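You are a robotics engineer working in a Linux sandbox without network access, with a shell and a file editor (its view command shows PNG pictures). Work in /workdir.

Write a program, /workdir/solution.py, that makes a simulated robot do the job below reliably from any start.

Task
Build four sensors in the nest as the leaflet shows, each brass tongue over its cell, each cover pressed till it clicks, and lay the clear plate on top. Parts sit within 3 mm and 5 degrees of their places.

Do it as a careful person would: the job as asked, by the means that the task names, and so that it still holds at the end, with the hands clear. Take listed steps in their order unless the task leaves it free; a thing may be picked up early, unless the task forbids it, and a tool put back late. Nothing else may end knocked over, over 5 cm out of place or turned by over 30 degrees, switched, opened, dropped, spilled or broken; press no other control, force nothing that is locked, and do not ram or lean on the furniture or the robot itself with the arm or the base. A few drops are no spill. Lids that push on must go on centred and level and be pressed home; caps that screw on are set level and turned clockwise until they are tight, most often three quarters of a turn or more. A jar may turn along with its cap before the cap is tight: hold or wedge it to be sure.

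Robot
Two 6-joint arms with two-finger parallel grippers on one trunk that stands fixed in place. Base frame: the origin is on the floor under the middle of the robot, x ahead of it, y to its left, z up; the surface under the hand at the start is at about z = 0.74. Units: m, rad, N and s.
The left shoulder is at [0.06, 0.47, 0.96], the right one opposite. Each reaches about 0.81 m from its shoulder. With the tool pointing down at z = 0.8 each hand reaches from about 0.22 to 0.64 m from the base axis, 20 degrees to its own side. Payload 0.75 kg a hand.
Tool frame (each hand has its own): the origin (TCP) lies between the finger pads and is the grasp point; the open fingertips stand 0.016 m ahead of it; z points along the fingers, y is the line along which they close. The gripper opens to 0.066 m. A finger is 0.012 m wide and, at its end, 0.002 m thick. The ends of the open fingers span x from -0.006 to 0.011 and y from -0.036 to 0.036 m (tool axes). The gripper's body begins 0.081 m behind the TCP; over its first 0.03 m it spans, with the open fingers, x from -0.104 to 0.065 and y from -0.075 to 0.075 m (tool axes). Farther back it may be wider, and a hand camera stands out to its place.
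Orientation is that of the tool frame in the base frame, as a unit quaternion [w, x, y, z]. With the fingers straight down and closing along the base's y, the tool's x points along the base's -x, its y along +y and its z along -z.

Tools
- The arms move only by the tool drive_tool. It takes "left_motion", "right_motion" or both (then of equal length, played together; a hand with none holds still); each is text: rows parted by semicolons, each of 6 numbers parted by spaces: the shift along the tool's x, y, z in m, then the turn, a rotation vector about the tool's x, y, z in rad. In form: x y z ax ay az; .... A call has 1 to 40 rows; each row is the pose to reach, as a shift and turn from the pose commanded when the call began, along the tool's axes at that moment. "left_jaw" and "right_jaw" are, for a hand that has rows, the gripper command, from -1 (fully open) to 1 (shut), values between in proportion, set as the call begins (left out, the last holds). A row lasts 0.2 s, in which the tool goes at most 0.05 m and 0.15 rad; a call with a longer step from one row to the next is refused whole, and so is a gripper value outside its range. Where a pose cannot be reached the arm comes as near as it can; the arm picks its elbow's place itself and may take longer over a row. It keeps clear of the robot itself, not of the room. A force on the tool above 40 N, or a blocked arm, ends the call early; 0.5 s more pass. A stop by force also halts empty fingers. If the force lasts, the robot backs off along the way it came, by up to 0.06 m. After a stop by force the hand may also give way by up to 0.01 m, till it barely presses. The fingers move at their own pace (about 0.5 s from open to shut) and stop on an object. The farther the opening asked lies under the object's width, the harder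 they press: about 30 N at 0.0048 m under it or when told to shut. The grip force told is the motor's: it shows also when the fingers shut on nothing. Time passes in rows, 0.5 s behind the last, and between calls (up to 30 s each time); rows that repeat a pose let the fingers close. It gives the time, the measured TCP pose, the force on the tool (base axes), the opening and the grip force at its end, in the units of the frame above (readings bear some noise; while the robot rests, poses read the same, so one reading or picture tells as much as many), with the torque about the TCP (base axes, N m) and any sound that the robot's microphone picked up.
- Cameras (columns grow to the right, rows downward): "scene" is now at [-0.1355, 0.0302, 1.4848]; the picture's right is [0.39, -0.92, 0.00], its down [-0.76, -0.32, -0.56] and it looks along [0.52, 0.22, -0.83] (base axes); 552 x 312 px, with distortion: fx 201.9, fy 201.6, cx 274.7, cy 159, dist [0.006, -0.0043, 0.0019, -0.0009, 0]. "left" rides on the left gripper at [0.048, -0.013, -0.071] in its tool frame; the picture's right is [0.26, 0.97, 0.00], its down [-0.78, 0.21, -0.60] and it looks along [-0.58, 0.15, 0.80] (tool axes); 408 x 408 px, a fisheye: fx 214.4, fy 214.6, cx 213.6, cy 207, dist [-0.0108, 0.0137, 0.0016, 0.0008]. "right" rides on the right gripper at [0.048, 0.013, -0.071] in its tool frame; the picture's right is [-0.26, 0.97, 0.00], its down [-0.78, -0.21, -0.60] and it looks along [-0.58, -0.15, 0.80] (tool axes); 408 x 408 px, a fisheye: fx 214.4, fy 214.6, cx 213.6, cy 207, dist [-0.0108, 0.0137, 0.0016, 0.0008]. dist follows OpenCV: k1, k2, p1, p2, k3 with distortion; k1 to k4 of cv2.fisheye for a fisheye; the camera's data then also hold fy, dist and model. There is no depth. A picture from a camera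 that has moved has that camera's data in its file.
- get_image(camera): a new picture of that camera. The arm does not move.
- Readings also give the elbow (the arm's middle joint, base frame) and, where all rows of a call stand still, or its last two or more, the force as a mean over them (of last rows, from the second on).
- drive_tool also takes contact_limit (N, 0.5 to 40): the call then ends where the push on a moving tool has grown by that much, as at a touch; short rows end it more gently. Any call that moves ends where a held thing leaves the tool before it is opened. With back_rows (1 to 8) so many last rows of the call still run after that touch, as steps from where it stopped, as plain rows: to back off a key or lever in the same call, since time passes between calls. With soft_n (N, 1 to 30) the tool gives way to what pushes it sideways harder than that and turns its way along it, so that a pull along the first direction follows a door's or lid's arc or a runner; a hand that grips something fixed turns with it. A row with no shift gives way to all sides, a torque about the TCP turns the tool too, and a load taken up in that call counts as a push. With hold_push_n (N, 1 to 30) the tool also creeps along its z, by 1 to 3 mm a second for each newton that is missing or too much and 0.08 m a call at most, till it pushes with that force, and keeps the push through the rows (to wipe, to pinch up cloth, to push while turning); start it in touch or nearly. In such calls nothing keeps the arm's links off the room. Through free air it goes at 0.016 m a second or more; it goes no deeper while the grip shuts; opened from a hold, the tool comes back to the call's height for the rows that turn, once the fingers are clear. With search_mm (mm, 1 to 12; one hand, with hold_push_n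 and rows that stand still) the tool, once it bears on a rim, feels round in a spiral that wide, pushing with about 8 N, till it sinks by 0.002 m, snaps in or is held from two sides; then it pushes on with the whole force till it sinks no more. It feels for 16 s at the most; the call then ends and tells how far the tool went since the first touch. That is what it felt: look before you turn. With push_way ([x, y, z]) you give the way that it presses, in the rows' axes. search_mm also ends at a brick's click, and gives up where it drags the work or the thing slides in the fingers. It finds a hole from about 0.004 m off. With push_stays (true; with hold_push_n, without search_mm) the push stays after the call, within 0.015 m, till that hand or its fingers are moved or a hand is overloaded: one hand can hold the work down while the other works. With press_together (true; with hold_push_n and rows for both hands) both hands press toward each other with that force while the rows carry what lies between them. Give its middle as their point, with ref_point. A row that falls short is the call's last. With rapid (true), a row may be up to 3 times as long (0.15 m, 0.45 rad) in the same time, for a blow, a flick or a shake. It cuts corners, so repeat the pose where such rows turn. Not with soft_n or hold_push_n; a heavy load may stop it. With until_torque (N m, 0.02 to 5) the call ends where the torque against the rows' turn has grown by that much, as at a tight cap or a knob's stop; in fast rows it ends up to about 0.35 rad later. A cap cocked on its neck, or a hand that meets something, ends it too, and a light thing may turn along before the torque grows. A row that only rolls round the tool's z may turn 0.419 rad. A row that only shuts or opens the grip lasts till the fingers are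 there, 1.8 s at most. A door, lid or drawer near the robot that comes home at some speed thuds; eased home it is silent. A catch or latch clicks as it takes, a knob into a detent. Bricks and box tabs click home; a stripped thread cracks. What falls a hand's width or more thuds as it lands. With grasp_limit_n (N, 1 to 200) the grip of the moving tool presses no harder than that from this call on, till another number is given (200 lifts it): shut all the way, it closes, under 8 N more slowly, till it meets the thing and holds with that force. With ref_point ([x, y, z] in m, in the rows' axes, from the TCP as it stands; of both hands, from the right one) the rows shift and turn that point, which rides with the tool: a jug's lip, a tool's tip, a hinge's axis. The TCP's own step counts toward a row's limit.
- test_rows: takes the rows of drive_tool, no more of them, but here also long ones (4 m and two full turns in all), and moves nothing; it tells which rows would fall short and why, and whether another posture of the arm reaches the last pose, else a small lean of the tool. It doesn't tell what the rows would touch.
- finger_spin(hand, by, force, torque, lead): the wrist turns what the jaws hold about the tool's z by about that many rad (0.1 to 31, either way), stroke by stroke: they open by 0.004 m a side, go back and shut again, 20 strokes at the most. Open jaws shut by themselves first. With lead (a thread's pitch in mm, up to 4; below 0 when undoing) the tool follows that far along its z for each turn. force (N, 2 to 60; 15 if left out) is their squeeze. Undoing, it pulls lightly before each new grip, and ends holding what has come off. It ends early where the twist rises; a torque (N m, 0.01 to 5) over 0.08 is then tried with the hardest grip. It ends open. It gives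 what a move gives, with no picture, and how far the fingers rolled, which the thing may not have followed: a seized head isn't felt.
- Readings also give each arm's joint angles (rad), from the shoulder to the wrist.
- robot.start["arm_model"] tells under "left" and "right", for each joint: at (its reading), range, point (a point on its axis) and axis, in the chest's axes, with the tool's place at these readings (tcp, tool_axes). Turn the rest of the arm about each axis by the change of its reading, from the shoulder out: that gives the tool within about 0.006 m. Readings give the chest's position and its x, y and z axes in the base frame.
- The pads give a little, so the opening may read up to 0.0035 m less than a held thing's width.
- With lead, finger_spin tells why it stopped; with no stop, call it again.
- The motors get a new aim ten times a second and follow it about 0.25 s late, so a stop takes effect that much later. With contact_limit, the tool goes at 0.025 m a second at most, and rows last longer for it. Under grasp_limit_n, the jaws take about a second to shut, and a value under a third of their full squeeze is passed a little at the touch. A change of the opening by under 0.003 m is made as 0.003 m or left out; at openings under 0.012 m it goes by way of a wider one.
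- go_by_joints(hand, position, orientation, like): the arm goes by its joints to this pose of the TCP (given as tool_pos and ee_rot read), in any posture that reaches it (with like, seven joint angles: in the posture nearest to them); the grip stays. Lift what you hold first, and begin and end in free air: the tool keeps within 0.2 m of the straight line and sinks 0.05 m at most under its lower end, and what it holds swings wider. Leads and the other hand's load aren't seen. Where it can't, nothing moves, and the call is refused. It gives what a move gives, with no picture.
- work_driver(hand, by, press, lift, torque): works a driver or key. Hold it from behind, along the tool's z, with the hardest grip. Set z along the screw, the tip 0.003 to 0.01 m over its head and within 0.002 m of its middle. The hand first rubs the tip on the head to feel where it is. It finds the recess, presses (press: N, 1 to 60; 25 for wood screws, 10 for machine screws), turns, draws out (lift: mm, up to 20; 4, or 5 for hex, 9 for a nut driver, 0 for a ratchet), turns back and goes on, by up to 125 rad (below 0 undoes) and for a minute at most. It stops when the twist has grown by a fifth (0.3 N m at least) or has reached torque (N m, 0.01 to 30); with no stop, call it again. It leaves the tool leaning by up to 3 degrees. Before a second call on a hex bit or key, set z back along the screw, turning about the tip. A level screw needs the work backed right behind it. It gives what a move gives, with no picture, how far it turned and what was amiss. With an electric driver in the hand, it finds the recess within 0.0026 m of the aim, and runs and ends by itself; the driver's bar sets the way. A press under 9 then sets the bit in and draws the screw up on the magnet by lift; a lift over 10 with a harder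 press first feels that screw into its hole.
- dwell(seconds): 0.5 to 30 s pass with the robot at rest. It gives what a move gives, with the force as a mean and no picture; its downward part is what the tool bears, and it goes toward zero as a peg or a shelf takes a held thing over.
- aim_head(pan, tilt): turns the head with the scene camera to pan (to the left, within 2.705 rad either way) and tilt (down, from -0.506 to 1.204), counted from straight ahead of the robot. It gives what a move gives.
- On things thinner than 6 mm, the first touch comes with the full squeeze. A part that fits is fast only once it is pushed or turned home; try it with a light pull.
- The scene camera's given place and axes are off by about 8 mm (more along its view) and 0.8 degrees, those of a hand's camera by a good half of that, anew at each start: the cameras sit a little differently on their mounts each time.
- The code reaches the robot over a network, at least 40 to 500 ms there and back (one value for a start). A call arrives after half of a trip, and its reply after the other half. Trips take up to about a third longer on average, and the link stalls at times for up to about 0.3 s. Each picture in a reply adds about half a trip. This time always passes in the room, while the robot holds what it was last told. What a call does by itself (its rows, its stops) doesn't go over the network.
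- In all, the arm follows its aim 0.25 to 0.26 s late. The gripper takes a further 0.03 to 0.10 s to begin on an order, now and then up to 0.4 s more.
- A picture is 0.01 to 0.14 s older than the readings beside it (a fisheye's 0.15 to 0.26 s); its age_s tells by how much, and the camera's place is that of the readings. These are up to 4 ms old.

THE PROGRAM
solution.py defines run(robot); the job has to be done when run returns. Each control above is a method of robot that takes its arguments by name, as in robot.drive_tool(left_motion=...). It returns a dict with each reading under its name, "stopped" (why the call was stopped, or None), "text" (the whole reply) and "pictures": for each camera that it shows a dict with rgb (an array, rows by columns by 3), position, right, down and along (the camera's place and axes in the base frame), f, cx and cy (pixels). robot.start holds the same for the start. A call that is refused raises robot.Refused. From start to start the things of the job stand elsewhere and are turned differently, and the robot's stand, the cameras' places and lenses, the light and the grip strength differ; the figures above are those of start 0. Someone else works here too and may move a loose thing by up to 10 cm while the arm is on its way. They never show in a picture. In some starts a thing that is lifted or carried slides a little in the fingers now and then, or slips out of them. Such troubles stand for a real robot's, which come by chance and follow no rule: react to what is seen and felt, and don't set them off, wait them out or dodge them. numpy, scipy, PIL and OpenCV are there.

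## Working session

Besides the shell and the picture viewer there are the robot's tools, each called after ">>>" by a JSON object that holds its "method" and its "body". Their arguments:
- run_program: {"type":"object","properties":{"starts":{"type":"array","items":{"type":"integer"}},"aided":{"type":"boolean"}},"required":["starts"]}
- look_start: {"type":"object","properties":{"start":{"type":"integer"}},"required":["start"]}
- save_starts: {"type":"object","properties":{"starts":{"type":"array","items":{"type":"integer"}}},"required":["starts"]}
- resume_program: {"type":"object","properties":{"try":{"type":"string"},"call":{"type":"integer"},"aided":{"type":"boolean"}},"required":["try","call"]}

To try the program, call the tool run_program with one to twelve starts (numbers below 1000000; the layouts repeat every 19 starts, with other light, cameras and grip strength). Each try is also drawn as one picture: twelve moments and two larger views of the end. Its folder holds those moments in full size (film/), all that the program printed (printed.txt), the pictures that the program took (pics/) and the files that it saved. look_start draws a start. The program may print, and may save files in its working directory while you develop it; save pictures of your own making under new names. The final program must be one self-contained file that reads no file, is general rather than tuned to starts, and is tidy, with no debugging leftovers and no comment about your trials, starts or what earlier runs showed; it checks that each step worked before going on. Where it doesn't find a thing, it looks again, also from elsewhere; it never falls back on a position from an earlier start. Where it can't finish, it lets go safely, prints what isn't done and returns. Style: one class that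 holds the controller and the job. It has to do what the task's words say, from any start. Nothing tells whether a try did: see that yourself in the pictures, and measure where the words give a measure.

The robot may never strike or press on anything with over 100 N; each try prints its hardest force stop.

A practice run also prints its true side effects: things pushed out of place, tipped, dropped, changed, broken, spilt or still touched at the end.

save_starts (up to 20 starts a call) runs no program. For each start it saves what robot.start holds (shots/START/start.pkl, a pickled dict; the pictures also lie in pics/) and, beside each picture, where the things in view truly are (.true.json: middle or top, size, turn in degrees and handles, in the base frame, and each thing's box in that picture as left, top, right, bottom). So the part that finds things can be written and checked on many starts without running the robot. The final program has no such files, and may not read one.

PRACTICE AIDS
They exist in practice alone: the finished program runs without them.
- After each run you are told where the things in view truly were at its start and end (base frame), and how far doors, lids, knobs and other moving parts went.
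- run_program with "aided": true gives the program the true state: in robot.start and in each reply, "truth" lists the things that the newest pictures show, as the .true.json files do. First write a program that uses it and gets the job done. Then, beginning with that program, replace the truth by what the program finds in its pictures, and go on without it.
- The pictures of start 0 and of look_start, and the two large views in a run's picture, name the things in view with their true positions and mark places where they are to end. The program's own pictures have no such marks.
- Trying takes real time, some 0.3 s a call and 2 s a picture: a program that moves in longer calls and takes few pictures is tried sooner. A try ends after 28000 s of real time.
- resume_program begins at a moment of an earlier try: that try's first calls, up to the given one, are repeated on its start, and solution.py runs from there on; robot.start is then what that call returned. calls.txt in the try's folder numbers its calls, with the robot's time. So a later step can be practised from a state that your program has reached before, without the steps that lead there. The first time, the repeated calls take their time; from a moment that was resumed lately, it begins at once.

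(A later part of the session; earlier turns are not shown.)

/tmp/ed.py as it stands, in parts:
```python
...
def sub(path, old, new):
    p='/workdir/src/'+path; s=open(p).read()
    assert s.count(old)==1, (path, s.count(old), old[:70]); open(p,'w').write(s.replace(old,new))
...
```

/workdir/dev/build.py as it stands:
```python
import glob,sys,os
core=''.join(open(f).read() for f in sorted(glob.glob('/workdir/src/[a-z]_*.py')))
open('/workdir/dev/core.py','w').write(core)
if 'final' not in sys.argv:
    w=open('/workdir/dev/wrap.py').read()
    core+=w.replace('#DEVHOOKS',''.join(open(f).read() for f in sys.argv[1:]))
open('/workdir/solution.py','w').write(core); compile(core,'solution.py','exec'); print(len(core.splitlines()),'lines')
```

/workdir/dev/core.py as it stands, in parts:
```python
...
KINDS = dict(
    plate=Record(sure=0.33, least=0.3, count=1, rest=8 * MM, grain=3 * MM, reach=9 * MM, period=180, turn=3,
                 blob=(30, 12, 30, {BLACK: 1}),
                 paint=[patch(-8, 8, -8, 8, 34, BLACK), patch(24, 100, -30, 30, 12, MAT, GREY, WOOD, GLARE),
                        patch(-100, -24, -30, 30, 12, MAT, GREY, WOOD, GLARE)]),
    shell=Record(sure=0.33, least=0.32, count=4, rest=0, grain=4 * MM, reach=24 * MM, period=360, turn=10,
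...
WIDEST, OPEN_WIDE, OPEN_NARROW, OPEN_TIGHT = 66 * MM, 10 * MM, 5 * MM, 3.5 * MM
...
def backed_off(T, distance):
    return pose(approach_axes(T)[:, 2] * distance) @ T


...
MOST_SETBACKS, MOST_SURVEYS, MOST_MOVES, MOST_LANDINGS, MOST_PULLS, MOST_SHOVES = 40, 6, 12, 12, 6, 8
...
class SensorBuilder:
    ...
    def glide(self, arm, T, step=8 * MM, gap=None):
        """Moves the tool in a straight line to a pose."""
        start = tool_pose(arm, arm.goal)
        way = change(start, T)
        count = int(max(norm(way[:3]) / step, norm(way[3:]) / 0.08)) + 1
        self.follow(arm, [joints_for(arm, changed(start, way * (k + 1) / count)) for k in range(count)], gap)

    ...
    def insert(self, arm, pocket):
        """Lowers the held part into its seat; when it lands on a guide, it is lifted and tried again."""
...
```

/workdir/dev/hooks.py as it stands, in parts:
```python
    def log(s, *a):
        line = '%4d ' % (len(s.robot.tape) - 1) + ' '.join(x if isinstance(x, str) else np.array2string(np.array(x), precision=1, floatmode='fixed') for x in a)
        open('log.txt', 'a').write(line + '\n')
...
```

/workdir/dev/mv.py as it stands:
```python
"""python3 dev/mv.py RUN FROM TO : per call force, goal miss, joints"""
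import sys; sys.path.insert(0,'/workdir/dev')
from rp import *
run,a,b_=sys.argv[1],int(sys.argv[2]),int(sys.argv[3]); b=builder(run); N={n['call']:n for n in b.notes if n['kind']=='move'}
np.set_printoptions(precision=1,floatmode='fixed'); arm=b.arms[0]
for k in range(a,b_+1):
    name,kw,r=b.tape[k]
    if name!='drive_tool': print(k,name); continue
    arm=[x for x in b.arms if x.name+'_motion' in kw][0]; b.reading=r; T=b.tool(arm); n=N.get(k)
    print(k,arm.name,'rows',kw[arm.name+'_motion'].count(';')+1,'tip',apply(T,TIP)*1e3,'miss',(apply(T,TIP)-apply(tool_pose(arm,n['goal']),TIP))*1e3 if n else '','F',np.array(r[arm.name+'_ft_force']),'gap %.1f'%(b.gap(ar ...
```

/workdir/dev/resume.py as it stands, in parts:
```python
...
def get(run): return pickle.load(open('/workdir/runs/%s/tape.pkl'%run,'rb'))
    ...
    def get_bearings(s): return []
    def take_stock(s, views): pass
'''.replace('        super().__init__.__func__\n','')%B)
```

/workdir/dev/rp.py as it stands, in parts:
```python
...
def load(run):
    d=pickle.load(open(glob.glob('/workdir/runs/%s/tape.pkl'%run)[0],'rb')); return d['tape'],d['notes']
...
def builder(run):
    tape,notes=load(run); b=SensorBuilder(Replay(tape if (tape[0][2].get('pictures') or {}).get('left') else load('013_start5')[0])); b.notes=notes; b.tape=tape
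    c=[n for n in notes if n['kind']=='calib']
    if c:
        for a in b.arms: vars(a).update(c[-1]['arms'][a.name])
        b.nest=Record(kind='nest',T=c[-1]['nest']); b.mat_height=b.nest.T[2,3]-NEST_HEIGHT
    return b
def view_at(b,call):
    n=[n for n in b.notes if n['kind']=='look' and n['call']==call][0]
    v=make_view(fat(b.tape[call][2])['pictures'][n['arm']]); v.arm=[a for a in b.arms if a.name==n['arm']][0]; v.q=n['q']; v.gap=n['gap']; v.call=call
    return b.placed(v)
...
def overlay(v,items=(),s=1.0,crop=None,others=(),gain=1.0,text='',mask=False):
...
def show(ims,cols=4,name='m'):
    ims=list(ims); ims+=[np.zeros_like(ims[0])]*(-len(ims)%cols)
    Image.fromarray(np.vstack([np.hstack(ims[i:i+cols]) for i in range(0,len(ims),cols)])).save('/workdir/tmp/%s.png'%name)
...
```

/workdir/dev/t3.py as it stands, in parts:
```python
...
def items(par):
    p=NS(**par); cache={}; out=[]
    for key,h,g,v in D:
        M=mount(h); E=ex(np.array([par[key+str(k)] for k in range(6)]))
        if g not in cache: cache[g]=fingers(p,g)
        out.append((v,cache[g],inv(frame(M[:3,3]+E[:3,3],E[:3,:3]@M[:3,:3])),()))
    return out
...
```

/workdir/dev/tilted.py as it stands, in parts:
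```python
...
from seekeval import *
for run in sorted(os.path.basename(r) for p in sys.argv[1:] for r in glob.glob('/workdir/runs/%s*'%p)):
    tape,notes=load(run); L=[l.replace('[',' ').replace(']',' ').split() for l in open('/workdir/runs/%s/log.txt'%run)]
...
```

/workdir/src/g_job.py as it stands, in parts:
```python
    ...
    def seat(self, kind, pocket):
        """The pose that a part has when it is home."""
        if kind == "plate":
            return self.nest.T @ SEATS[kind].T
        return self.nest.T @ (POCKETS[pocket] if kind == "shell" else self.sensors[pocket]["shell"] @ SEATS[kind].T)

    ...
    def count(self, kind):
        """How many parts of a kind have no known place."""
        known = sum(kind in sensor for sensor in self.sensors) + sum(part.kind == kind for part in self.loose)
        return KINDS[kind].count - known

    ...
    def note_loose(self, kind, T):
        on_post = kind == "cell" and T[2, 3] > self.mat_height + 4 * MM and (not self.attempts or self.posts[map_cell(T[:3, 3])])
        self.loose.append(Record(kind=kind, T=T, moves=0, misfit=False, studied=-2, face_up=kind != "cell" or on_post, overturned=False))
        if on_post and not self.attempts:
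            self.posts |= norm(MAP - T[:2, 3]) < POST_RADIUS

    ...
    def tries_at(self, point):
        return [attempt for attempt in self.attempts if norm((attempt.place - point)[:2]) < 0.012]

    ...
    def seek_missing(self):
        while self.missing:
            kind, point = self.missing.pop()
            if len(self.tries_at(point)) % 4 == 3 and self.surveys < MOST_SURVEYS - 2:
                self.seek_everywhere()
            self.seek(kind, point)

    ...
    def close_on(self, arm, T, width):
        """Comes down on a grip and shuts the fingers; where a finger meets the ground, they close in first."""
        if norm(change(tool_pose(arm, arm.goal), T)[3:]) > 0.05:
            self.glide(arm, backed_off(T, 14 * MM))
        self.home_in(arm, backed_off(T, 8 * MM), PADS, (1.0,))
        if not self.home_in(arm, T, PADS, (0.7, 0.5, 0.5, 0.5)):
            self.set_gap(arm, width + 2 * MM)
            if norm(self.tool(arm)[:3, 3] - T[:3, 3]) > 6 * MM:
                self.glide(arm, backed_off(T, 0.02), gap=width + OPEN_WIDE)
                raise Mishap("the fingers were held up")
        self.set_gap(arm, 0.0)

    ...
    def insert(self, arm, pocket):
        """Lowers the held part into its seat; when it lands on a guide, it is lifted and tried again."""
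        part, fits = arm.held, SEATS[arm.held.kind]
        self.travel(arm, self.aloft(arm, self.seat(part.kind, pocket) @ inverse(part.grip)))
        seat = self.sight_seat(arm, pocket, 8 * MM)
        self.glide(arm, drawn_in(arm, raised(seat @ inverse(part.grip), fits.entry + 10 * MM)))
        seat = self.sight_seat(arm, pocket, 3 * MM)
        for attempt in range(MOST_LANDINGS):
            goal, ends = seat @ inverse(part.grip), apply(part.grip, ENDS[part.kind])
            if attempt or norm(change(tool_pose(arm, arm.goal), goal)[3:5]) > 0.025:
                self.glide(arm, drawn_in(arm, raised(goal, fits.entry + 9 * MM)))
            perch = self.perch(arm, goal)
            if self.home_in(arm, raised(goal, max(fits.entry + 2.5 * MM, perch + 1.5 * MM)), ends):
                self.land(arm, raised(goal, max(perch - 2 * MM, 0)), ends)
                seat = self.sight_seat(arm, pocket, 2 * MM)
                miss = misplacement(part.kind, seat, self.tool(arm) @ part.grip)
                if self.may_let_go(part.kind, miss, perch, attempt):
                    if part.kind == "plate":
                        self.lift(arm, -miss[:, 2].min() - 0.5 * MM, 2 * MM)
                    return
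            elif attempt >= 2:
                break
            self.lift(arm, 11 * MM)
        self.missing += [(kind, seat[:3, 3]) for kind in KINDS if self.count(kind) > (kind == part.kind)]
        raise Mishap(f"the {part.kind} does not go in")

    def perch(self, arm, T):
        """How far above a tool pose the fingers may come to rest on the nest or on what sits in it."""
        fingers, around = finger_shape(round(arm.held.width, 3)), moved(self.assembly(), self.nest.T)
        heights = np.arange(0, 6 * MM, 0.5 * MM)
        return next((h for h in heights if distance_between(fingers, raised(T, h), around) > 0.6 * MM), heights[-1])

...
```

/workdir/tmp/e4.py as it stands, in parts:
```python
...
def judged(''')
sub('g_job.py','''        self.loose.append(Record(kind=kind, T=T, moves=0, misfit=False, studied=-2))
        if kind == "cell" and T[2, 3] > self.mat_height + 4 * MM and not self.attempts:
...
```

```bash
cd /workdir; grep -a -E "PLAN|MISHAP|SEEK|FOUND|HELDUP|relocate|LAID|TURN|RESURV" runs/032_start63/log.txt | cut -c1-135 | head -70
```

```text
   0 PLAN cell 1 left   narrow-tight lean -9 cost 0.0 [432.1 100.1 768.4] slope 2
   3 MISHAP a cell is not where it was gaps [28.1 66.1]
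   3 SEEK cell [432.1 100.1 768.4]
  11 FOUND cell [431.4  99.0 765.1] yaw 2 slope 18
  11 RESURVEY
  49 FOUND cell [431.2  99.9 766.7] yaw -2 slope 0
  49 SEEK cell [431.4  99.0 765.1]
  49 PLAN cell 1 left   narrow-tight lean 5 cost 1.3 [431.2  99.9 766.7] slope 0
  52 relocate cell 0.57 [ -0.2  -0.6   0.4 162.0  63.8 -11.6]
  52 MISHAP the cell needs another grip gaps [28.1 66.1]
  52 PLAN cell 1 left   narrow-tight lean -9 cost 0.7 [431.1 100.5 767.1] slope 10
  52 SEEK cell [431.1 100.5 767.1]
  61 FOUND cell [431.1 100.0 766.7] yaw 0 slope 0
  61 PLAN cell 1 left   narrow-tight lean -39 cost 2.0 [431.1 100.0 766.7] slope 0
  64 relocate cell 0.38 [ -2.0  -0.4  -1.9  -0.4   0.7 -11.0]
  66 relocate cell 0.41 [ 0.6 -0.0  0.5  0.8  0.0 -8.0]
  68 HELDUP n=1 [ 0.7 -0.5  8.5  0.9 -0.4  8.3]
  70 MISHAP the fingers were held up gaps [34.7 66.1]
  70 RESURVEY
 110 FOUND cell [431.5 100.3 768.0] yaw -1 slope 0
 110 RESURVEY
 148 FOUND cell [431.5 100.0 768.1] yaw -3 slope 0
 148 SEEK cell [431.8 101.2 765.3]
 148 SEEK cell [431.5 100.3 768.0]
 148 PLAN cell 1 left   narrow-tight lean -9 cost 0.9 [431.5 100.0 768.1] slope 0
 151 relocate cell 0.54 [-0.4 -0.0 -2.8 -1.3 -5.1 13.4]
 153 MISHAP a cell is not where it was gaps [27.7 66.1]
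 153 SEEK cell [431.7  99.6 765.3]
 162 FOUND cell [429.7  99.5 768.1] yaw 3 slope 15
 162 PLAN cell 1 left   narrow-tight lean -44 cost 3.2 [429.7  99.5 768.1] slope 15
 165 MISHAP a cell is not where it was gaps [27.7 66.1]
 165 SEEK cell [429.7  99.5 768.1]
 174 RESURVEY
 212 FOUND cell [431.3 100.1 767.8] yaw 1 slope 0
 212 PLAN cell 1 left   narrow-tight lean 0 cost 1.6 [431.3 100.1 767.8] slope 0
 215 MISHAP a cell is not where it was gaps [27.7 66.1]
 215 SEEK cell [431.3 100.1 767.8]
 223 FOUND cell [431.0 100.3 768.0] yaw 0 slope 0
 223 PLAN cell 1 left   narrow-tight lean 0 cost 1.9 [431.0 100.3 768.0] slope 0
 225 relocate cell 0.57 [-0.1  0.1  1.8  1.2  0.2  4.6]
 227 relocate cell 0.42 [ 0.4 -0.4 -0.8  0.8  0.4  1.5]
 234 MISHAP the grip on a cell missed gaps [66.1 66.1]
 234 SEEK cell [431.4 100.0 769.0]
 243 FOUND cell [398.4  97.5 751.0] yaw 0 slope 0
 243 PLAN cell 1 left    lean -9 cost 0.1 [398.4  97.5 751.0] slope 0
 246 relocate cell 0.42 [ 0.2  1.1  0.9 10.7 -1.4  5.4]
 248 relocate cell 0.44 [-0.0 -0.1  0.2  0.3 -1.0 13.5]
 351 MISHAP the cell does not go in gaps [22.9 66.1]
 359 SEEK module [464.5  98.1 775.4]
 368 SEEK cover [464.5  98.1 775.4]
 376 FOUND cover [ 553.9 -135.1  750.6] yaw 126 slope 0
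 376 FOUND cover [ 650.7 -153.9  747.3] yaw 20 slope 1
 376 SEEK plate [464.5  98.1 775.4]
 384 FOUND plate [616.8 312.1 758.6] yaw 90 slope 1
 384 PLAN cell 1 left    lean -4 cost 0.0 [500.7 260.9 752.1] slope 0
 387 relocate cell 0.70 [ -0.4  -0.3   0.1  -0.0   0.1 -10.2]
 389 relocate cell 0.66 [ 0.2  0.0  0.9 -0.5  1.4  7.1]
 486 MISHAP the cell does not go in gaps [23.0 66.1]
 494 SEEK module [465.3  98.5 775.2]
 503 SEEK cover [465.3  98.5 775.2]
 511 PLAN cell 1 left    lean -4 cost 0.3 [500.8 260.6 752.1] slope 0
 514 relocate cell 0.68 [-0.9 -1.1 -0.0  0.1  0.4  1.2]
 516 relocate cell 0.59 [ 0.0  0.0  0.8 -0.8 -0.4 -6.0]
 617 MISHAP the cell does not go in gaps [23.0 66.1]
 625 SEEK module [466.0  98.0 775.5]
 634 SEEK cover [466.0  98.0 775.5]
 642 PLAN cell 1 left    lean -4 cost 0.6 [501.1 259.9 752.1] slope 0
 645 relocate cell 0.66 [-0.5 -0.1  0.8 -1.2  0.2  5.7]
 647 relocate cell 0.63 [ 0.1  0.2  0.8 -2.1 -0.5 -7.1]
 736 MISHAP the cell does not go in gaps [23.0 66.1]
```

```bash
cd /workdir; sed -i "s/    def take_stock(s, views): pass/    def take_stock(s, views): views and super().take_stock(views)/" dev/resume.py; cat > dev/x_short.py <<'EOF'
    def steps_left(s):
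        L = super().steps_left(); n = sum(len(x) for x in s.sensors)
        s.n0 = getattr(s, 'n0', n)
        return L if n <= s.n0 and len(s.robot.tape) < 330 else []
EOF
awk '$1>=225 && $1<=290' runs/032_start63/log.txt | cut -c1-150 | grep -v " home " | head -30; python3 - <<'EOF'
import sys; sys.path.insert(0,'/workdir/dev')
from rp import *
b=builder('032_start63')
for c in (227,236,242,260):
    print(c,[(np.round(np.array(t['centre'])*1e3).tolist(),t['tilt'],t['yaw']) for t in (b.tape[c][2].get('truth') or []) if 'shell' in t['name'] and t['centre'][0]<.48 and t['centre'][1]>.07])
L=[n['call'] for n in b.notes if n['kind']=='look' and 222<n['call']<275]; print(L)
N=[n for n in b.notes if n['kind']=='fit' and n['what']=='shell' and n['view']>250][0]
show([overlay(view_at(b,c),[],2,(N['T'][:3,3],100),text=str(c),gain=1.2) for c in L[1:10]],3)
EOF
```

```text
 225 relocate cell 0.57 [-0.1  0.1  1.8  1.2  0.2  4.6]
 227 relocate cell 0.42 [ 0.4 -0.4 -0.8  0.8  0.4  1.5]
 234 MISHAP the grip on a cell missed gaps [66.1 66.1]
 234 SEEK cell [431.4 100.0 769.0]
 243 FOUND cell [398.4  97.5 751.0] yaw 0 slope 0
 243 PLAN cell 1 left    lean -9 cost 0.1 [398.4  97.5 751.0] slope 0
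 246 relocate cell 0.42 [ 0.2  1.1  0.9 10.7 -1.4  5.4]
 248 relocate cell 0.44 [-0.0 -0.1  0.2  0.3 -1.0 13.5]
 258 held cell 0.44 58 [ 0.4 -0.2  0.9  3.8  0.9  1.1] gap 22.9 tip [2.8 0.2 0.7]
 258 nest 0.42 825 [-0.2 -0.4 -0.5 -1.7 -0.8  1.9]
 258 shell 1 0.08 198 [-0.3  0.2 -1.0]
 260 held cell 0.47 58 [0.1 0.2 0.2 8.2 1.5 0.8] gap 22.9 tip [2.7 0.0 0.4]
 260 nest 0.41 902 [-0.1 -0.4  0.0  1.3  2.2 -1.8]
 260 shell 1 0.10 203 [-0.3  0.2 -1.0]
 265 held cell 0.40 59 [ 0.1 -0.1 -0.0  5.9  0.2  1.1] gap 22.9 tip [2.6 0.1 0.5]
 265 nest 0.40 939 [-0.2 -0.5 -0.6  0.1  0.6  1.0]
 265 shell 1 0.11 240 [-0.3  0.2 -1.0]
 265 DOWN? cell False xy [1.2 0.5] z [6.1 5.9 5.9 6.1] TRUE z 3.3..9.3 tilt 179 perch 2.5
 273 held cell 0.43 59 [0.1 0.1 0.1 7.1 2.3 0.9] gap 22.9 tip [ 2.5 -0.0  0.3]
 273 nest 0.39 937 [ 0.0 -0.1 -0.2  0.1 -2.2  0.3]
 273 shell 1 0.10 224 [-0.3  0.2 -1.0]
 273 DOWN? cell False xy [1.7 0.7] z [6.1 6.0 6.1 6.0] TRUE z 3.3..9.3 tilt 178 perch 2.5
 281 held cell 0.43 59 [0.1 0.0 0.3 1.2 2.1 0.1] gap 22.9 tip [ 2.5 -0.1  0.1]
 281 nest 0.40 940 [ 0.1  0.1 -0.1  0.1  0.1  0.0]
 281 shell 1 0.09 224 [-0.3  0.2 -1.0]
 281 DOWN? cell False xy [1.3 0.2] z [6.2 6.3 6.3 6.2] TRUE z 3.3..9.3 tilt 178 perch 2.5
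227 [([461.0, 121.0, 777.0], 10, 71.0)]
236 [([461.0, 121.0, 777.0], 10, 71.0)]
242 [([461.0, 121.0, 777.0], 10, 71.0)]
260 [([461.0, 120.0, 777.0], 10, 71.0)]
[223, 225, 227, 237, 239, 241, 243, 246, 248, 258, 260, 265, 273]
```

View /workdir/tmp/m.png

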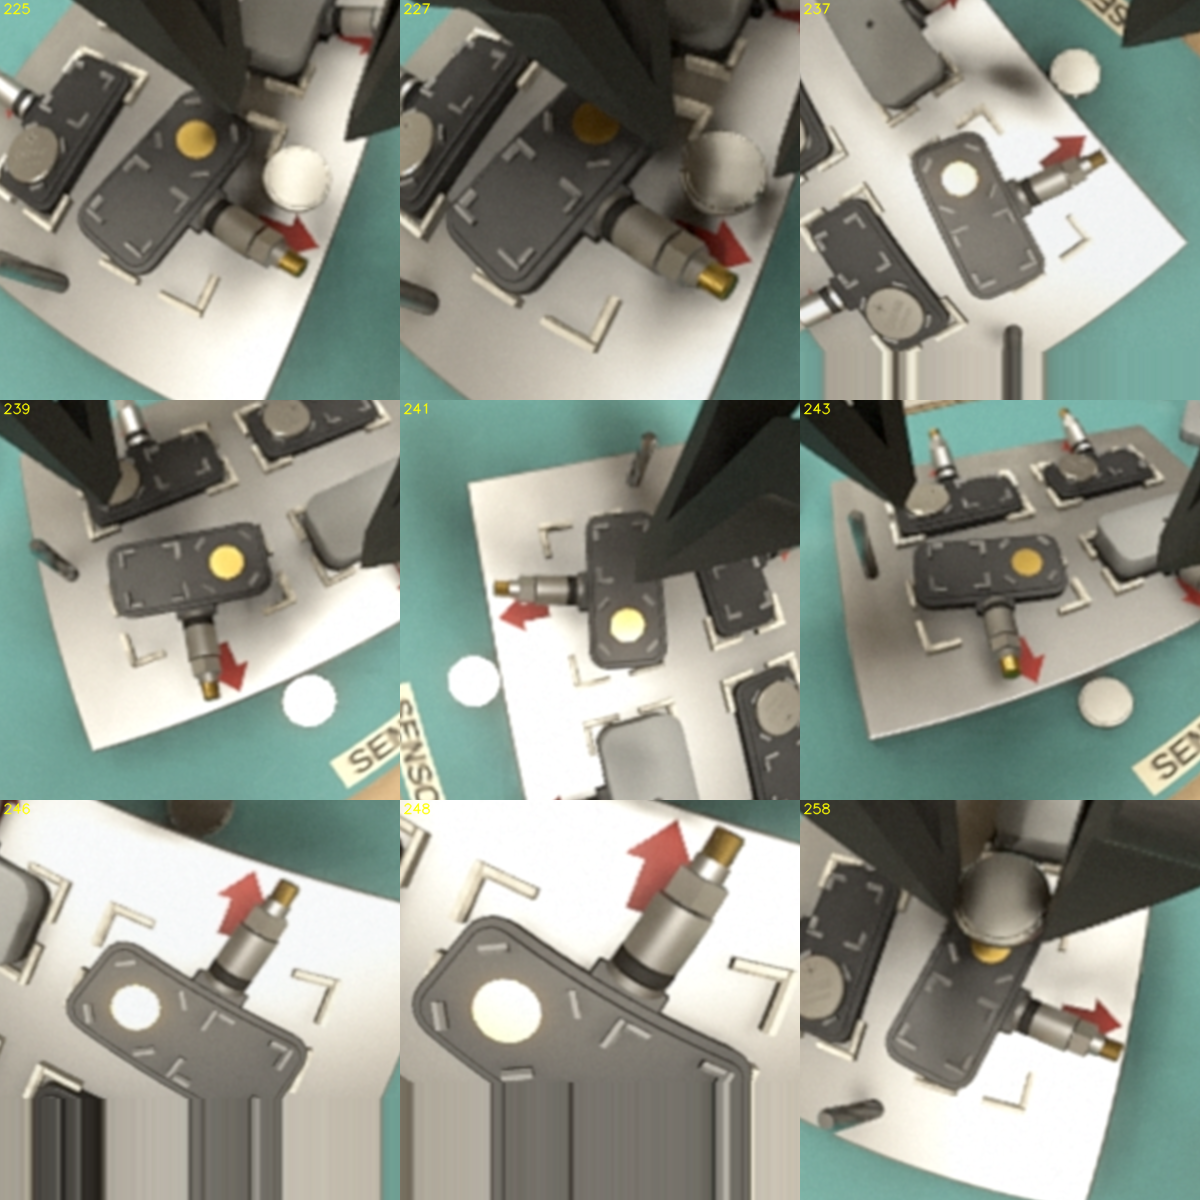

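```bash
cd /workdir; python3 - <<'EOF'
import glob,numpy as np,collections
S=collections.defaultdict(list)
for f in glob.glob('/workdir/runs/02[2-6]*/log.txt'):
    kind=None
    for l in open(f):
        w=l.split()
        if w[1]=='held': kind=w[2]
        if w[1]=='LAID': kind='laid'
        if w[1]=='shell': S[kind].append((float(w[3]),int(w[4])))
for k,v in S.items():
    v=np.array(v); print(k,len(v),'score pct',np.percentile(v[:,0],[0,.5,1,5,50]).round(2),'amount',np.percentile(v[:,1],[0,1,5,50]))
EOF
python3 - <<'EOF'
import sys; sys.path.insert(0,'/workdir/dev')
from rp import *
b=builder('032_start63'); last=None
for c in range(0,230):
    t=[(np.round(np.array(t['centre'])*1e3).tolist(),t['tilt'],t['yaw']) for t in (b.tape[c][2].get('truth') or []) if 'shell' in t['name'] and t['centre'][0]<.48 and t['centre'][1]>.07]
    if t and t!=last: print(c,t); last=t
EOF
python3 dev/mv.py 032_start63 62 72 | cut -c1-130
```

```text
laid 174 score pct [0.36 0.38 0.39 0.42 0.5 ] amount [143.   201.19 208.65 291.  ]
cell 611 score pct [0.07 0.09 0.19 0.3  0.42] amount [ 55.   73.1  93.  166. ]
module 568 score pct [0.17 0.22 0.24 0.28 0.39] amount [ 31.    45.67  58.   129.  ]
cover 485 score pct [0.   0.08 0.12 0.22 0.47] amount [ 0.   6.  10.2 36. ]
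0 [([450.0, 118.0, 777.0], 0, 83.0)]
65 [([450.0, 118.0, 777.0], 0, 82.0)]
67 [([449.0, 119.0, 777.0], 4, 82.0)]
68 [([449.0, 119.0, 777.0], 11, 80.0)]
69 [([450.0, 119.0, 777.0], 11, 80.0)]
70 [([461.0, 121.0, 777.0], 10, 71.0)]
62 left rows 23 tip [418.2  87.3 828.6] miss [ 0.7  0.3 -0.4] F [-6.9 13.0  1.7] gap 28.1 q [ 1.08  0.87  1.10 -0.68  1.44 -1.11] 
63 left rows 2 tip [417.5  88.9 815.9] miss [ 0.0  2.0 -1.4] F [-4.8  9.9  2.7] gap 28.1 q [ 1.08  0.90  1.10 -0.68  1.43 -1.10] s
64 get_image
65 left rows 7 tip [435.4 103.4 783.0] miss [ 0.6 -0.7  0.4] F [ 1.9 -5.2  2.5] gap 28.1 q [ 1.04  0.93  1.15 -0.71  1.32 -1.07] s
66 get_image
67 left rows 4 tip [435.1 103.3 780.2] miss [ 1.2 -1.1  1.9] F [-4.4  6.1  5.6] gap 27.9 q [ 1.04  0.93  1.16 -0.71  1.31 -1.07] s
68 left rows 6 tip [435.3 103.3 777.5] miss [ 1.8 -1.4  6.3] F [-6.2  7.9  7.7] gap 27.7 q [ 1.04  0.94  1.15 -0.71  1.32 -1.07] s
69 left rows 4 tip [435.4 103.2 777.4] miss  F [-4.6  6.3  7.1] gap 27.7 q [ 1.04  0.94  1.15 -0.71  1.31 -1.07] str 0.538 
70 left rows 4 tip [435.9 102.4 789.6] miss [ 1.5 -1.4  0.5] F [  7.8 -14.2  -6.3] gap 34.7 q [ 1.04  0.91  1.16 -0.71  1.32 -1.08
71 left rows 3 tip [435.6 103.8 828.3] miss [ 1.1  0.1 -0.7] F [-1.6  2.4 -4.7] gap 34.7 q [ 1.04  0.84  1.16 -0.70  1.38 -1.13] s
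72 left rows 40 tip [468.9 305.2 849.4] miss  F [10.9 -5.1 -3.0] gap 65.9 q [ 0.45  0.46  1.60 -0.16  1.14  0.81] str 0.463 
```

```bash
cd /workdir; python3 - <<'EOF'
import glob,numpy as np,collections
S=collections.defaultdict(collections.Counter)
for f in glob.glob('/workdir/runs/02[2-6]*/log.txt'):
    n=0
    for l in open(f):
        w=l.split()
        if w[1]=='PLAN': n=0
        if w[1]=='DOWN?':
            n+=1
            if w[3]=='True': S[w[2]][n]+=1
        if 'does not go in' in l: S['fail'][(f[14:25],n)]+=1
for k,v in S.items(): print(k,sorted(v.items()))
EOF
```

```text
shell [(1, 149), (2, 16), (3, 1), (4, 1)]
cell [(1, 96), (2, 35), (3, 20), (4, 5), (5, 4), (6, 3)]
module [(1, 99), (2, 34), (3, 11), (4, 6), (6, 2), (8, 1), (10, 1)]
cover [(1, 122), (2, 13), (3, 7), (5, 1), (7, 1)]
plate [(1, 18), (2, 7), (3, 4), (4, 1), (6, 1)]
fail [(('025_start48', 0), 25), (('026_start58', 12), 1), (('026_start60', 1), 1), (('026_start67', 9), 1)]
```

```bash
cd /workdir; cat > tmp/e5.py <<'EOF'
import sys; sys.path.insert(0,'/workdir/dev')
from ed import *
sub('g_job.py','self.glide(arm, backed_off(T, 0.02), gap=width + OPEN_WIDE)','self.glide(arm, backed_off(T, 0.02))')
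sub('g_job.py','''            if len(self.tries_at(point)) % 4 == 3 and self.surveys < MOST_SURVEYS - 2:
''','''            if len(self.tries_at(point)) % 5 == 4 and self.surveys < MOST_SURVEYS - 2:
                self.attempts.append(Record(arm=None, place=point))
''')
sub('g_job.py','''        self.missing += [(kind, seat[:3, 3]) for kind in KINDS if self.count(kind) > (kind == part.kind)]
''','''        self.missing += [(kind, seat[:3, 3]) for kind in KINDS if self.count(kind) > (kind == part.kind)]
        if part.kind != "plate":
            self.reopen(pocket)
''')
sub('g_job.py','''    def perch(self''','''    def reopen(self, pocket):
        """Counts all that sits in a pocket as loose again, so that it is checked anew and put right if need be."""
        for kind in self.sensors[pocket]:
            self.note_loose(kind, self.seat(kind, pocket))
            self.loose[-1].face_up = True
        self.sensors[pocket] = {}

    def perch(self''')
EOF
python3 tmp/e5.py; python3 dev/resume.py 032_start63 | cut -c1-200
```

```text
0 9 | 11 9 | 49 9 | 52 9 | 61 9 | 70 9 | 148 9 | 162 9 | 174 9 | 212 9 | 223 9 | 243 9 | 384 9 | 511 9 | 642 9 | 761 9 | 775 9 | 831 9 | 912 9 | 1003 9 | 1027 9 | 1033 9 | 1055 9 | 1061 9 | 1085 9 | 1
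```

```bash
cd /workdir; python3 dev/resume.py 032_start63:243; grep -E "^(720|721|722) " runs/032_start63/calls.txt; python3 - <<'EOF'
import sys; sys.path.insert(0,'/workdir/dev')
from rp import *
t,_=load('032_start63'); print(t[242][0],t[242][2]['clock'])
EOF
sed -i 's/len(s.robot.tape) < 330/len(s.robot.tape) < 420/' dev/x_short.py; python3 dev/build.py dev/hooks.py dev/x_resume.py dev/x_short.py
```

```text
032_start63:243 get_image None
720 1682.1 s get_image
721 1686.4 s drive_tool
722 1686.5 s get_image
drive_tool 1686.4
2066 lines
```

>>> {"method": "resume_program", "body": {"try": "032_start63", "call": 721, "aided": true}}

```text
start 63: the program ran to its end; ended at 2329 s after 291 calls; force stops 0; side effects: none; picture: runs/033_start63/film.png
truly, at the start (base frame, m): sensor nest middle [0.515, 0.04, 0.779], turned -90.0 degrees; sensor shell middle [0.396, 0.238, 0.763], turned -72.0 degrees; button cell middle [0.49, -0.135, 0.761], turned -90.0 degrees; radio module middle [0.349, -0.316, 0.755], turned -38.0 degrees; sensor shell middle [0.376, 0.434, 0.766], turned -170.0 degrees; button cell middle [0.49, -0.193, 0.761], turned -90.0 degrees; radio module middle [0.355, 0.13, 0.755], turned 7.0 degrees; sensor shell middle [0.515, 0.246, 0.763], turned -88.0 degrees; button cell middle [0.49, -0.251, 0.761], turned -90.0 degrees; radio module middle [0.378, -0.209, 0.755], turned -115.0 degrees; sensor shell middle [0.515, 0.406, 0.763], turned -137.0 degrees; button cell middle [0.49, -0.309, 0.761], turned -90.0 degrees; radio module middle [0.441, -0.291, 0.755], turned 31.0 degrees; weight plate middle [0.625, 0.31, 0.776], turned -90.0 degrees; snap cover middle [0.555, -0.134, 0.757], turned -54.0 degrees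; snap cover middle [0.565, -0.275, 0.757], turned -90.0 degrees
truly, at the end (base frame, m): sensor nest middle [0.498, 0.064, 0.779], turned -97.0 degrees; sensor shell middle [0.439, 0.024, 0.777], turned 83.0 degrees; button cell middle [0.469, 0.099, 0.777], turned 98.0 degrees; radio module middle [0.349, -0.316, 0.755], turned -38.0 degrees; sensor shell middle [0.544, 0.012, 0.777], turned -97.0 degrees; button cell middle [0.537, 0.124, 0.777], turned -152.0 degrees; sensor shell middle [0.556, 0.104, 0.777], turned -97.0 degrees; button cell middle [0.526, 0.032, 0.777], turned -162.0 degrees; radio module middle [0.378, -0.209, 0.755], turned -115.0 degrees; sensor shell middle [0.451, 0.118, 0.777], turned 83.0 degrees; radio module middle [0.441, -0.291, 0.755], turned 31.0 degrees; weight plate middle [0.625, 0.31, 0.776], turned -90.0 degrees; snap cover middle [0.555, -0.134, 0.757], turned -54.0 degrees; snap cover middle [0.46, 0.022, 0.779], turned 84.0 degrees; snap cover middle [0.647, -0.148, 0.757], turned 20.0 degrees; snap cover middle [0.635, -0.275, 0.757], turned -90.0 degrees
Setback: the cell does not go in.
Setback: the shell does not sit right.
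Setback: the cell does not sit right.
Four sensors are built and the plate lies on top.
real 478 s cpu 153
```

```bash
cd /workdir; grep -a -E "PLAN|MISHAP|SEEK|FOUND|HELDUP|relocate|LAID|TURN|RESURV" runs/033_start63/log.txt | cut -c1-155 | head -60
```

```text
   0 PLAN cell 1 left    lean -9 cost 0.1 [398.4  97.5 751.0] slope 0
   3 relocate cell 0.44 [ 0.4  1.2  2.0 10.6 -1.2 12.7]
   5 relocate cell 0.45 [-0.1 -0.0 -0.5  0.6 -1.3 10.2]
  73 HELDUP n=5 [-0.3 -0.1  1.5 -0.2 -0.1  1.5]
  73 FOUND shell [466.6 115.9 765.3] yaw 83 slope 0
  73 MISHAP the cell does not go in gaps [23.0 66.1]
  81 SEEK module [464.3  98.1 774.9]
  90 SEEK cover [464.3  98.1 774.9]
  98 FOUND cover [ 553.9 -135.2  750.6] yaw 126 slope 0
  98 FOUND cover [ 649.8 -152.5  748.7] yaw 20 slope 1
  98 FOUND cover [478.1 114.8 763.6] yaw 72 slope 4
  98 SEEK plate [464.3  98.1 774.9]
 106 FOUND plate [623.0 317.0 755.8] yaw 92 slope 6
 108 LAID shell 1 views 1 score 0.28 excess 3.45 [  0.5  -7.2   6.1 -18.6  27.9 -49.3] TRUE z -7.0..32.0 tilt 10
 110 LAID shell 1 views 2 score 0.31 excess 4.63 [   0.6   -9.1    6.1 -181.0   20.1  -79.8] TRUE z -7.0..32.0 tilt 10
 112 LAID shell 1 views 3 score 0.30 excess 4.68 [   0.3   -9.4    4.8 -186.4   13.5  -75.4] TRUE z -7.0..32.0 tilt 10
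 112 MISHAP the shell does not sit right gaps [66.1 66.1]
 112 RESURVEY
 142 FOUND plate [618.8 312.6 759.2] yaw 90 slope 0
 142 FOUND cover [ 554.1 -133.1  749.5] yaw 126 slope 0
 142 FOUND cover [ 634.5 -273.7  749.1] yaw 90 slope 1
 142 FOUND cover [ 645.6 -145.0  748.9] yaw 20 slope 0
 142 FOUND module [ 445.4 -286.6  750.9] yaw 30 slope 0
 142 FOUND module [ 372.9 -216.7  751.1] yaw -114 slope 0
 142 FOUND module [ 353.3 -321.3  750.5] yaw -37 slope 0
 142 FOUND cell [499.8 259.3 751.6] yaw -1 slope 0
 142 SEEK cover [478.1 114.8 763.6]
 142 PLAN shell 1 left    lean -4 cost 0.6 [475.3 116.4 772.4] slope 10
 146 relocate shell 0.59 [  -1.4   -2.3   -2.2   -4.0   -9.1 -124.1]
 148 relocate shell 0.57 [ 0.1 -0.1  0.1 -3.0 -6.1  0.2]
 170 LAID shell 1 views 1 score 0.58 excess 0.29 [ -0.7  -0.7  -0.0 -14.1  -0.2   1.6] TRUE z 0.0..24.0 tilt 0
 170 PLAN cell 1 left    lean -4 cost 0.0 [499.8 259.3 751.6] slope 0
 174 relocate cell 0.63 [-0.5 -0.2  1.0 -8.3  1.2 -0.6]
 176 relocate cell 0.60 [ 0.2  0.1  0.6 -2.1 -0.5 17.0]
 210 LAID cell 1 views 1 score 0.77 excess 0.16 [ 0.3 -0.1 -0.5 -7.9 20.7 10.0] TRUE z 0.3..5.3 tilt 180
 213 LAID cell 1 views 2 score 0.79 excess 0.21 [  0.6   0.0  -0.5  26.0 -13.1   8.7] TRUE z 0.3..5.3 tilt 180
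 215 LAID cell 1 views 3 score 0.78 excess 0.21 [ 0.6 -0.1 -0.8 19.5  1.0  8.8] TRUE z 0.3..5.3 tilt 180
 217 LAID cell 1 views 4 score 0.72 excess 0.24 [ 0.4 -0.3 -1.3  3.5 25.5  1.0] TRUE z 0.3..5.3 tilt 180
 217 MISHAP the cell does not sit right gaps [66.1 66.1]
 217 TURNOVER [465.1  99.7 775.4]
 219 relocate cell 0.81 [ -0.6   0.8  -0.2  -4.1 -18.7  -2.8]
 221 relocate cell 0.74 [  0.1  -0.2   1.1  -0.1  -0.6 -12.1]
 236 TURNED [([507.0, 268.0, 753.0], 180), ([538.0, 124.0, 777.0], 0), ([526.0, 32.0, 777.0], 0)]
 236 TURNOVER [502.0 269.7 752.1]
 241 relocate cell 0.76 [ 0.3 -0.5  0.6  0.2 -0.0  3.8]
 243 relocate cell 0.79 [  0.1   0.2  -0.0   0.3   0.5 -27.2]
 255 SEEK cell [438.7 375.5 788.6]
 264 FOUND cell [442.2 388.2 752.2] yaw 0 slope 0
 264 TURNED [([449.0, 387.0, 753.0], 0), ([538.0, 124.0, 777.0], 0), ([526.0, 32.0, 777.0], 0)]
 264 PLAN cell 1 left    lean -4 cost 0.0 [442.2 388.2 752.2] slope 0
 267 relocate cell 0.77 [ 0.3 -1.3 -1.1  2.4  2.1  4.3]
 269 relocate cell 0.73 [ 0.1 -0.0  0.8  1.5 -0.1 19.4]
 287 LAID cell 1 views 1 score 0.71 excess 0.51 [  1.1  -0.4  -0.6 -28.6 -40.9  -4.6] TRUE z 0.3..5.3 tilt 0
 290 LAID cell 1 views 2 score 0.71 excess 0.35 [  0.9   0.1   0.1  20.7 -17.5 -10.5] TRUE z 0.3..5.3 tilt 0
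```

```bash
cd /workdir; cp -r src tmp/src_033; python3 dev/build.py dev/hooks.py; python3 dev/lint.py; cat > dev/sum.py <<'EOF'
"""python3 dev/sum.py PREFIX : one line per run + true errors of the seated parts (aided runs)"""
import sys,os,re,collections; sys.path.insert(0,'/workdir/dev')
from rp import *
for d in sorted(glob.glob('/workdir/runs/%s*'%sys.argv[1])):
    run=os.path.basename(d); P=open(d+'/printed.txt').read().splitlines(); calls=open(d+'/calls.txt').read().splitlines()[-1].split()[:2]
    sb=collections.Counter(l[9:50] for l in P if l.startswith('Setback'))
    print(run,'L%d'%(int(run.split('start')[1])%19),calls,'DONE' if any(l.startswith('Four') for l in P) else 'FAILED',dict(sb))
    if os.path.exists(d+'/log.txt'):
        L=[l.split() for l in open(d+'/log.txt')]; last={}
        for w in L:
            if w[1]=='LAID' and 'TRUE' in w: last[w[2],w[3]]=(w[w.index('TRUE')+2],int(w[-1]))
        bad={k:v for k,v in last.items() if v[1]>2 and k[0]!='cover'}
        C=collections.Counter(w[1] for w in L); print('     ',{k:C[k] for k in('SEEK','RESURVEY','HELDUP','TURNOVER','NESTAT') if C[k]},'relays',sum('relay' in w for w in L if w[1]=='PLAN'),'tight',sum('narrow-tight' in w for w in L),'tilted at end',bad or '')
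EOF
```

```text
2055 lines
unused globals ['run']
unknown self. set() unused methods set() unused attrs set()
long lines [1291, 1320, 1409, 1542, 1741, 1813, 1825, 1958]
```

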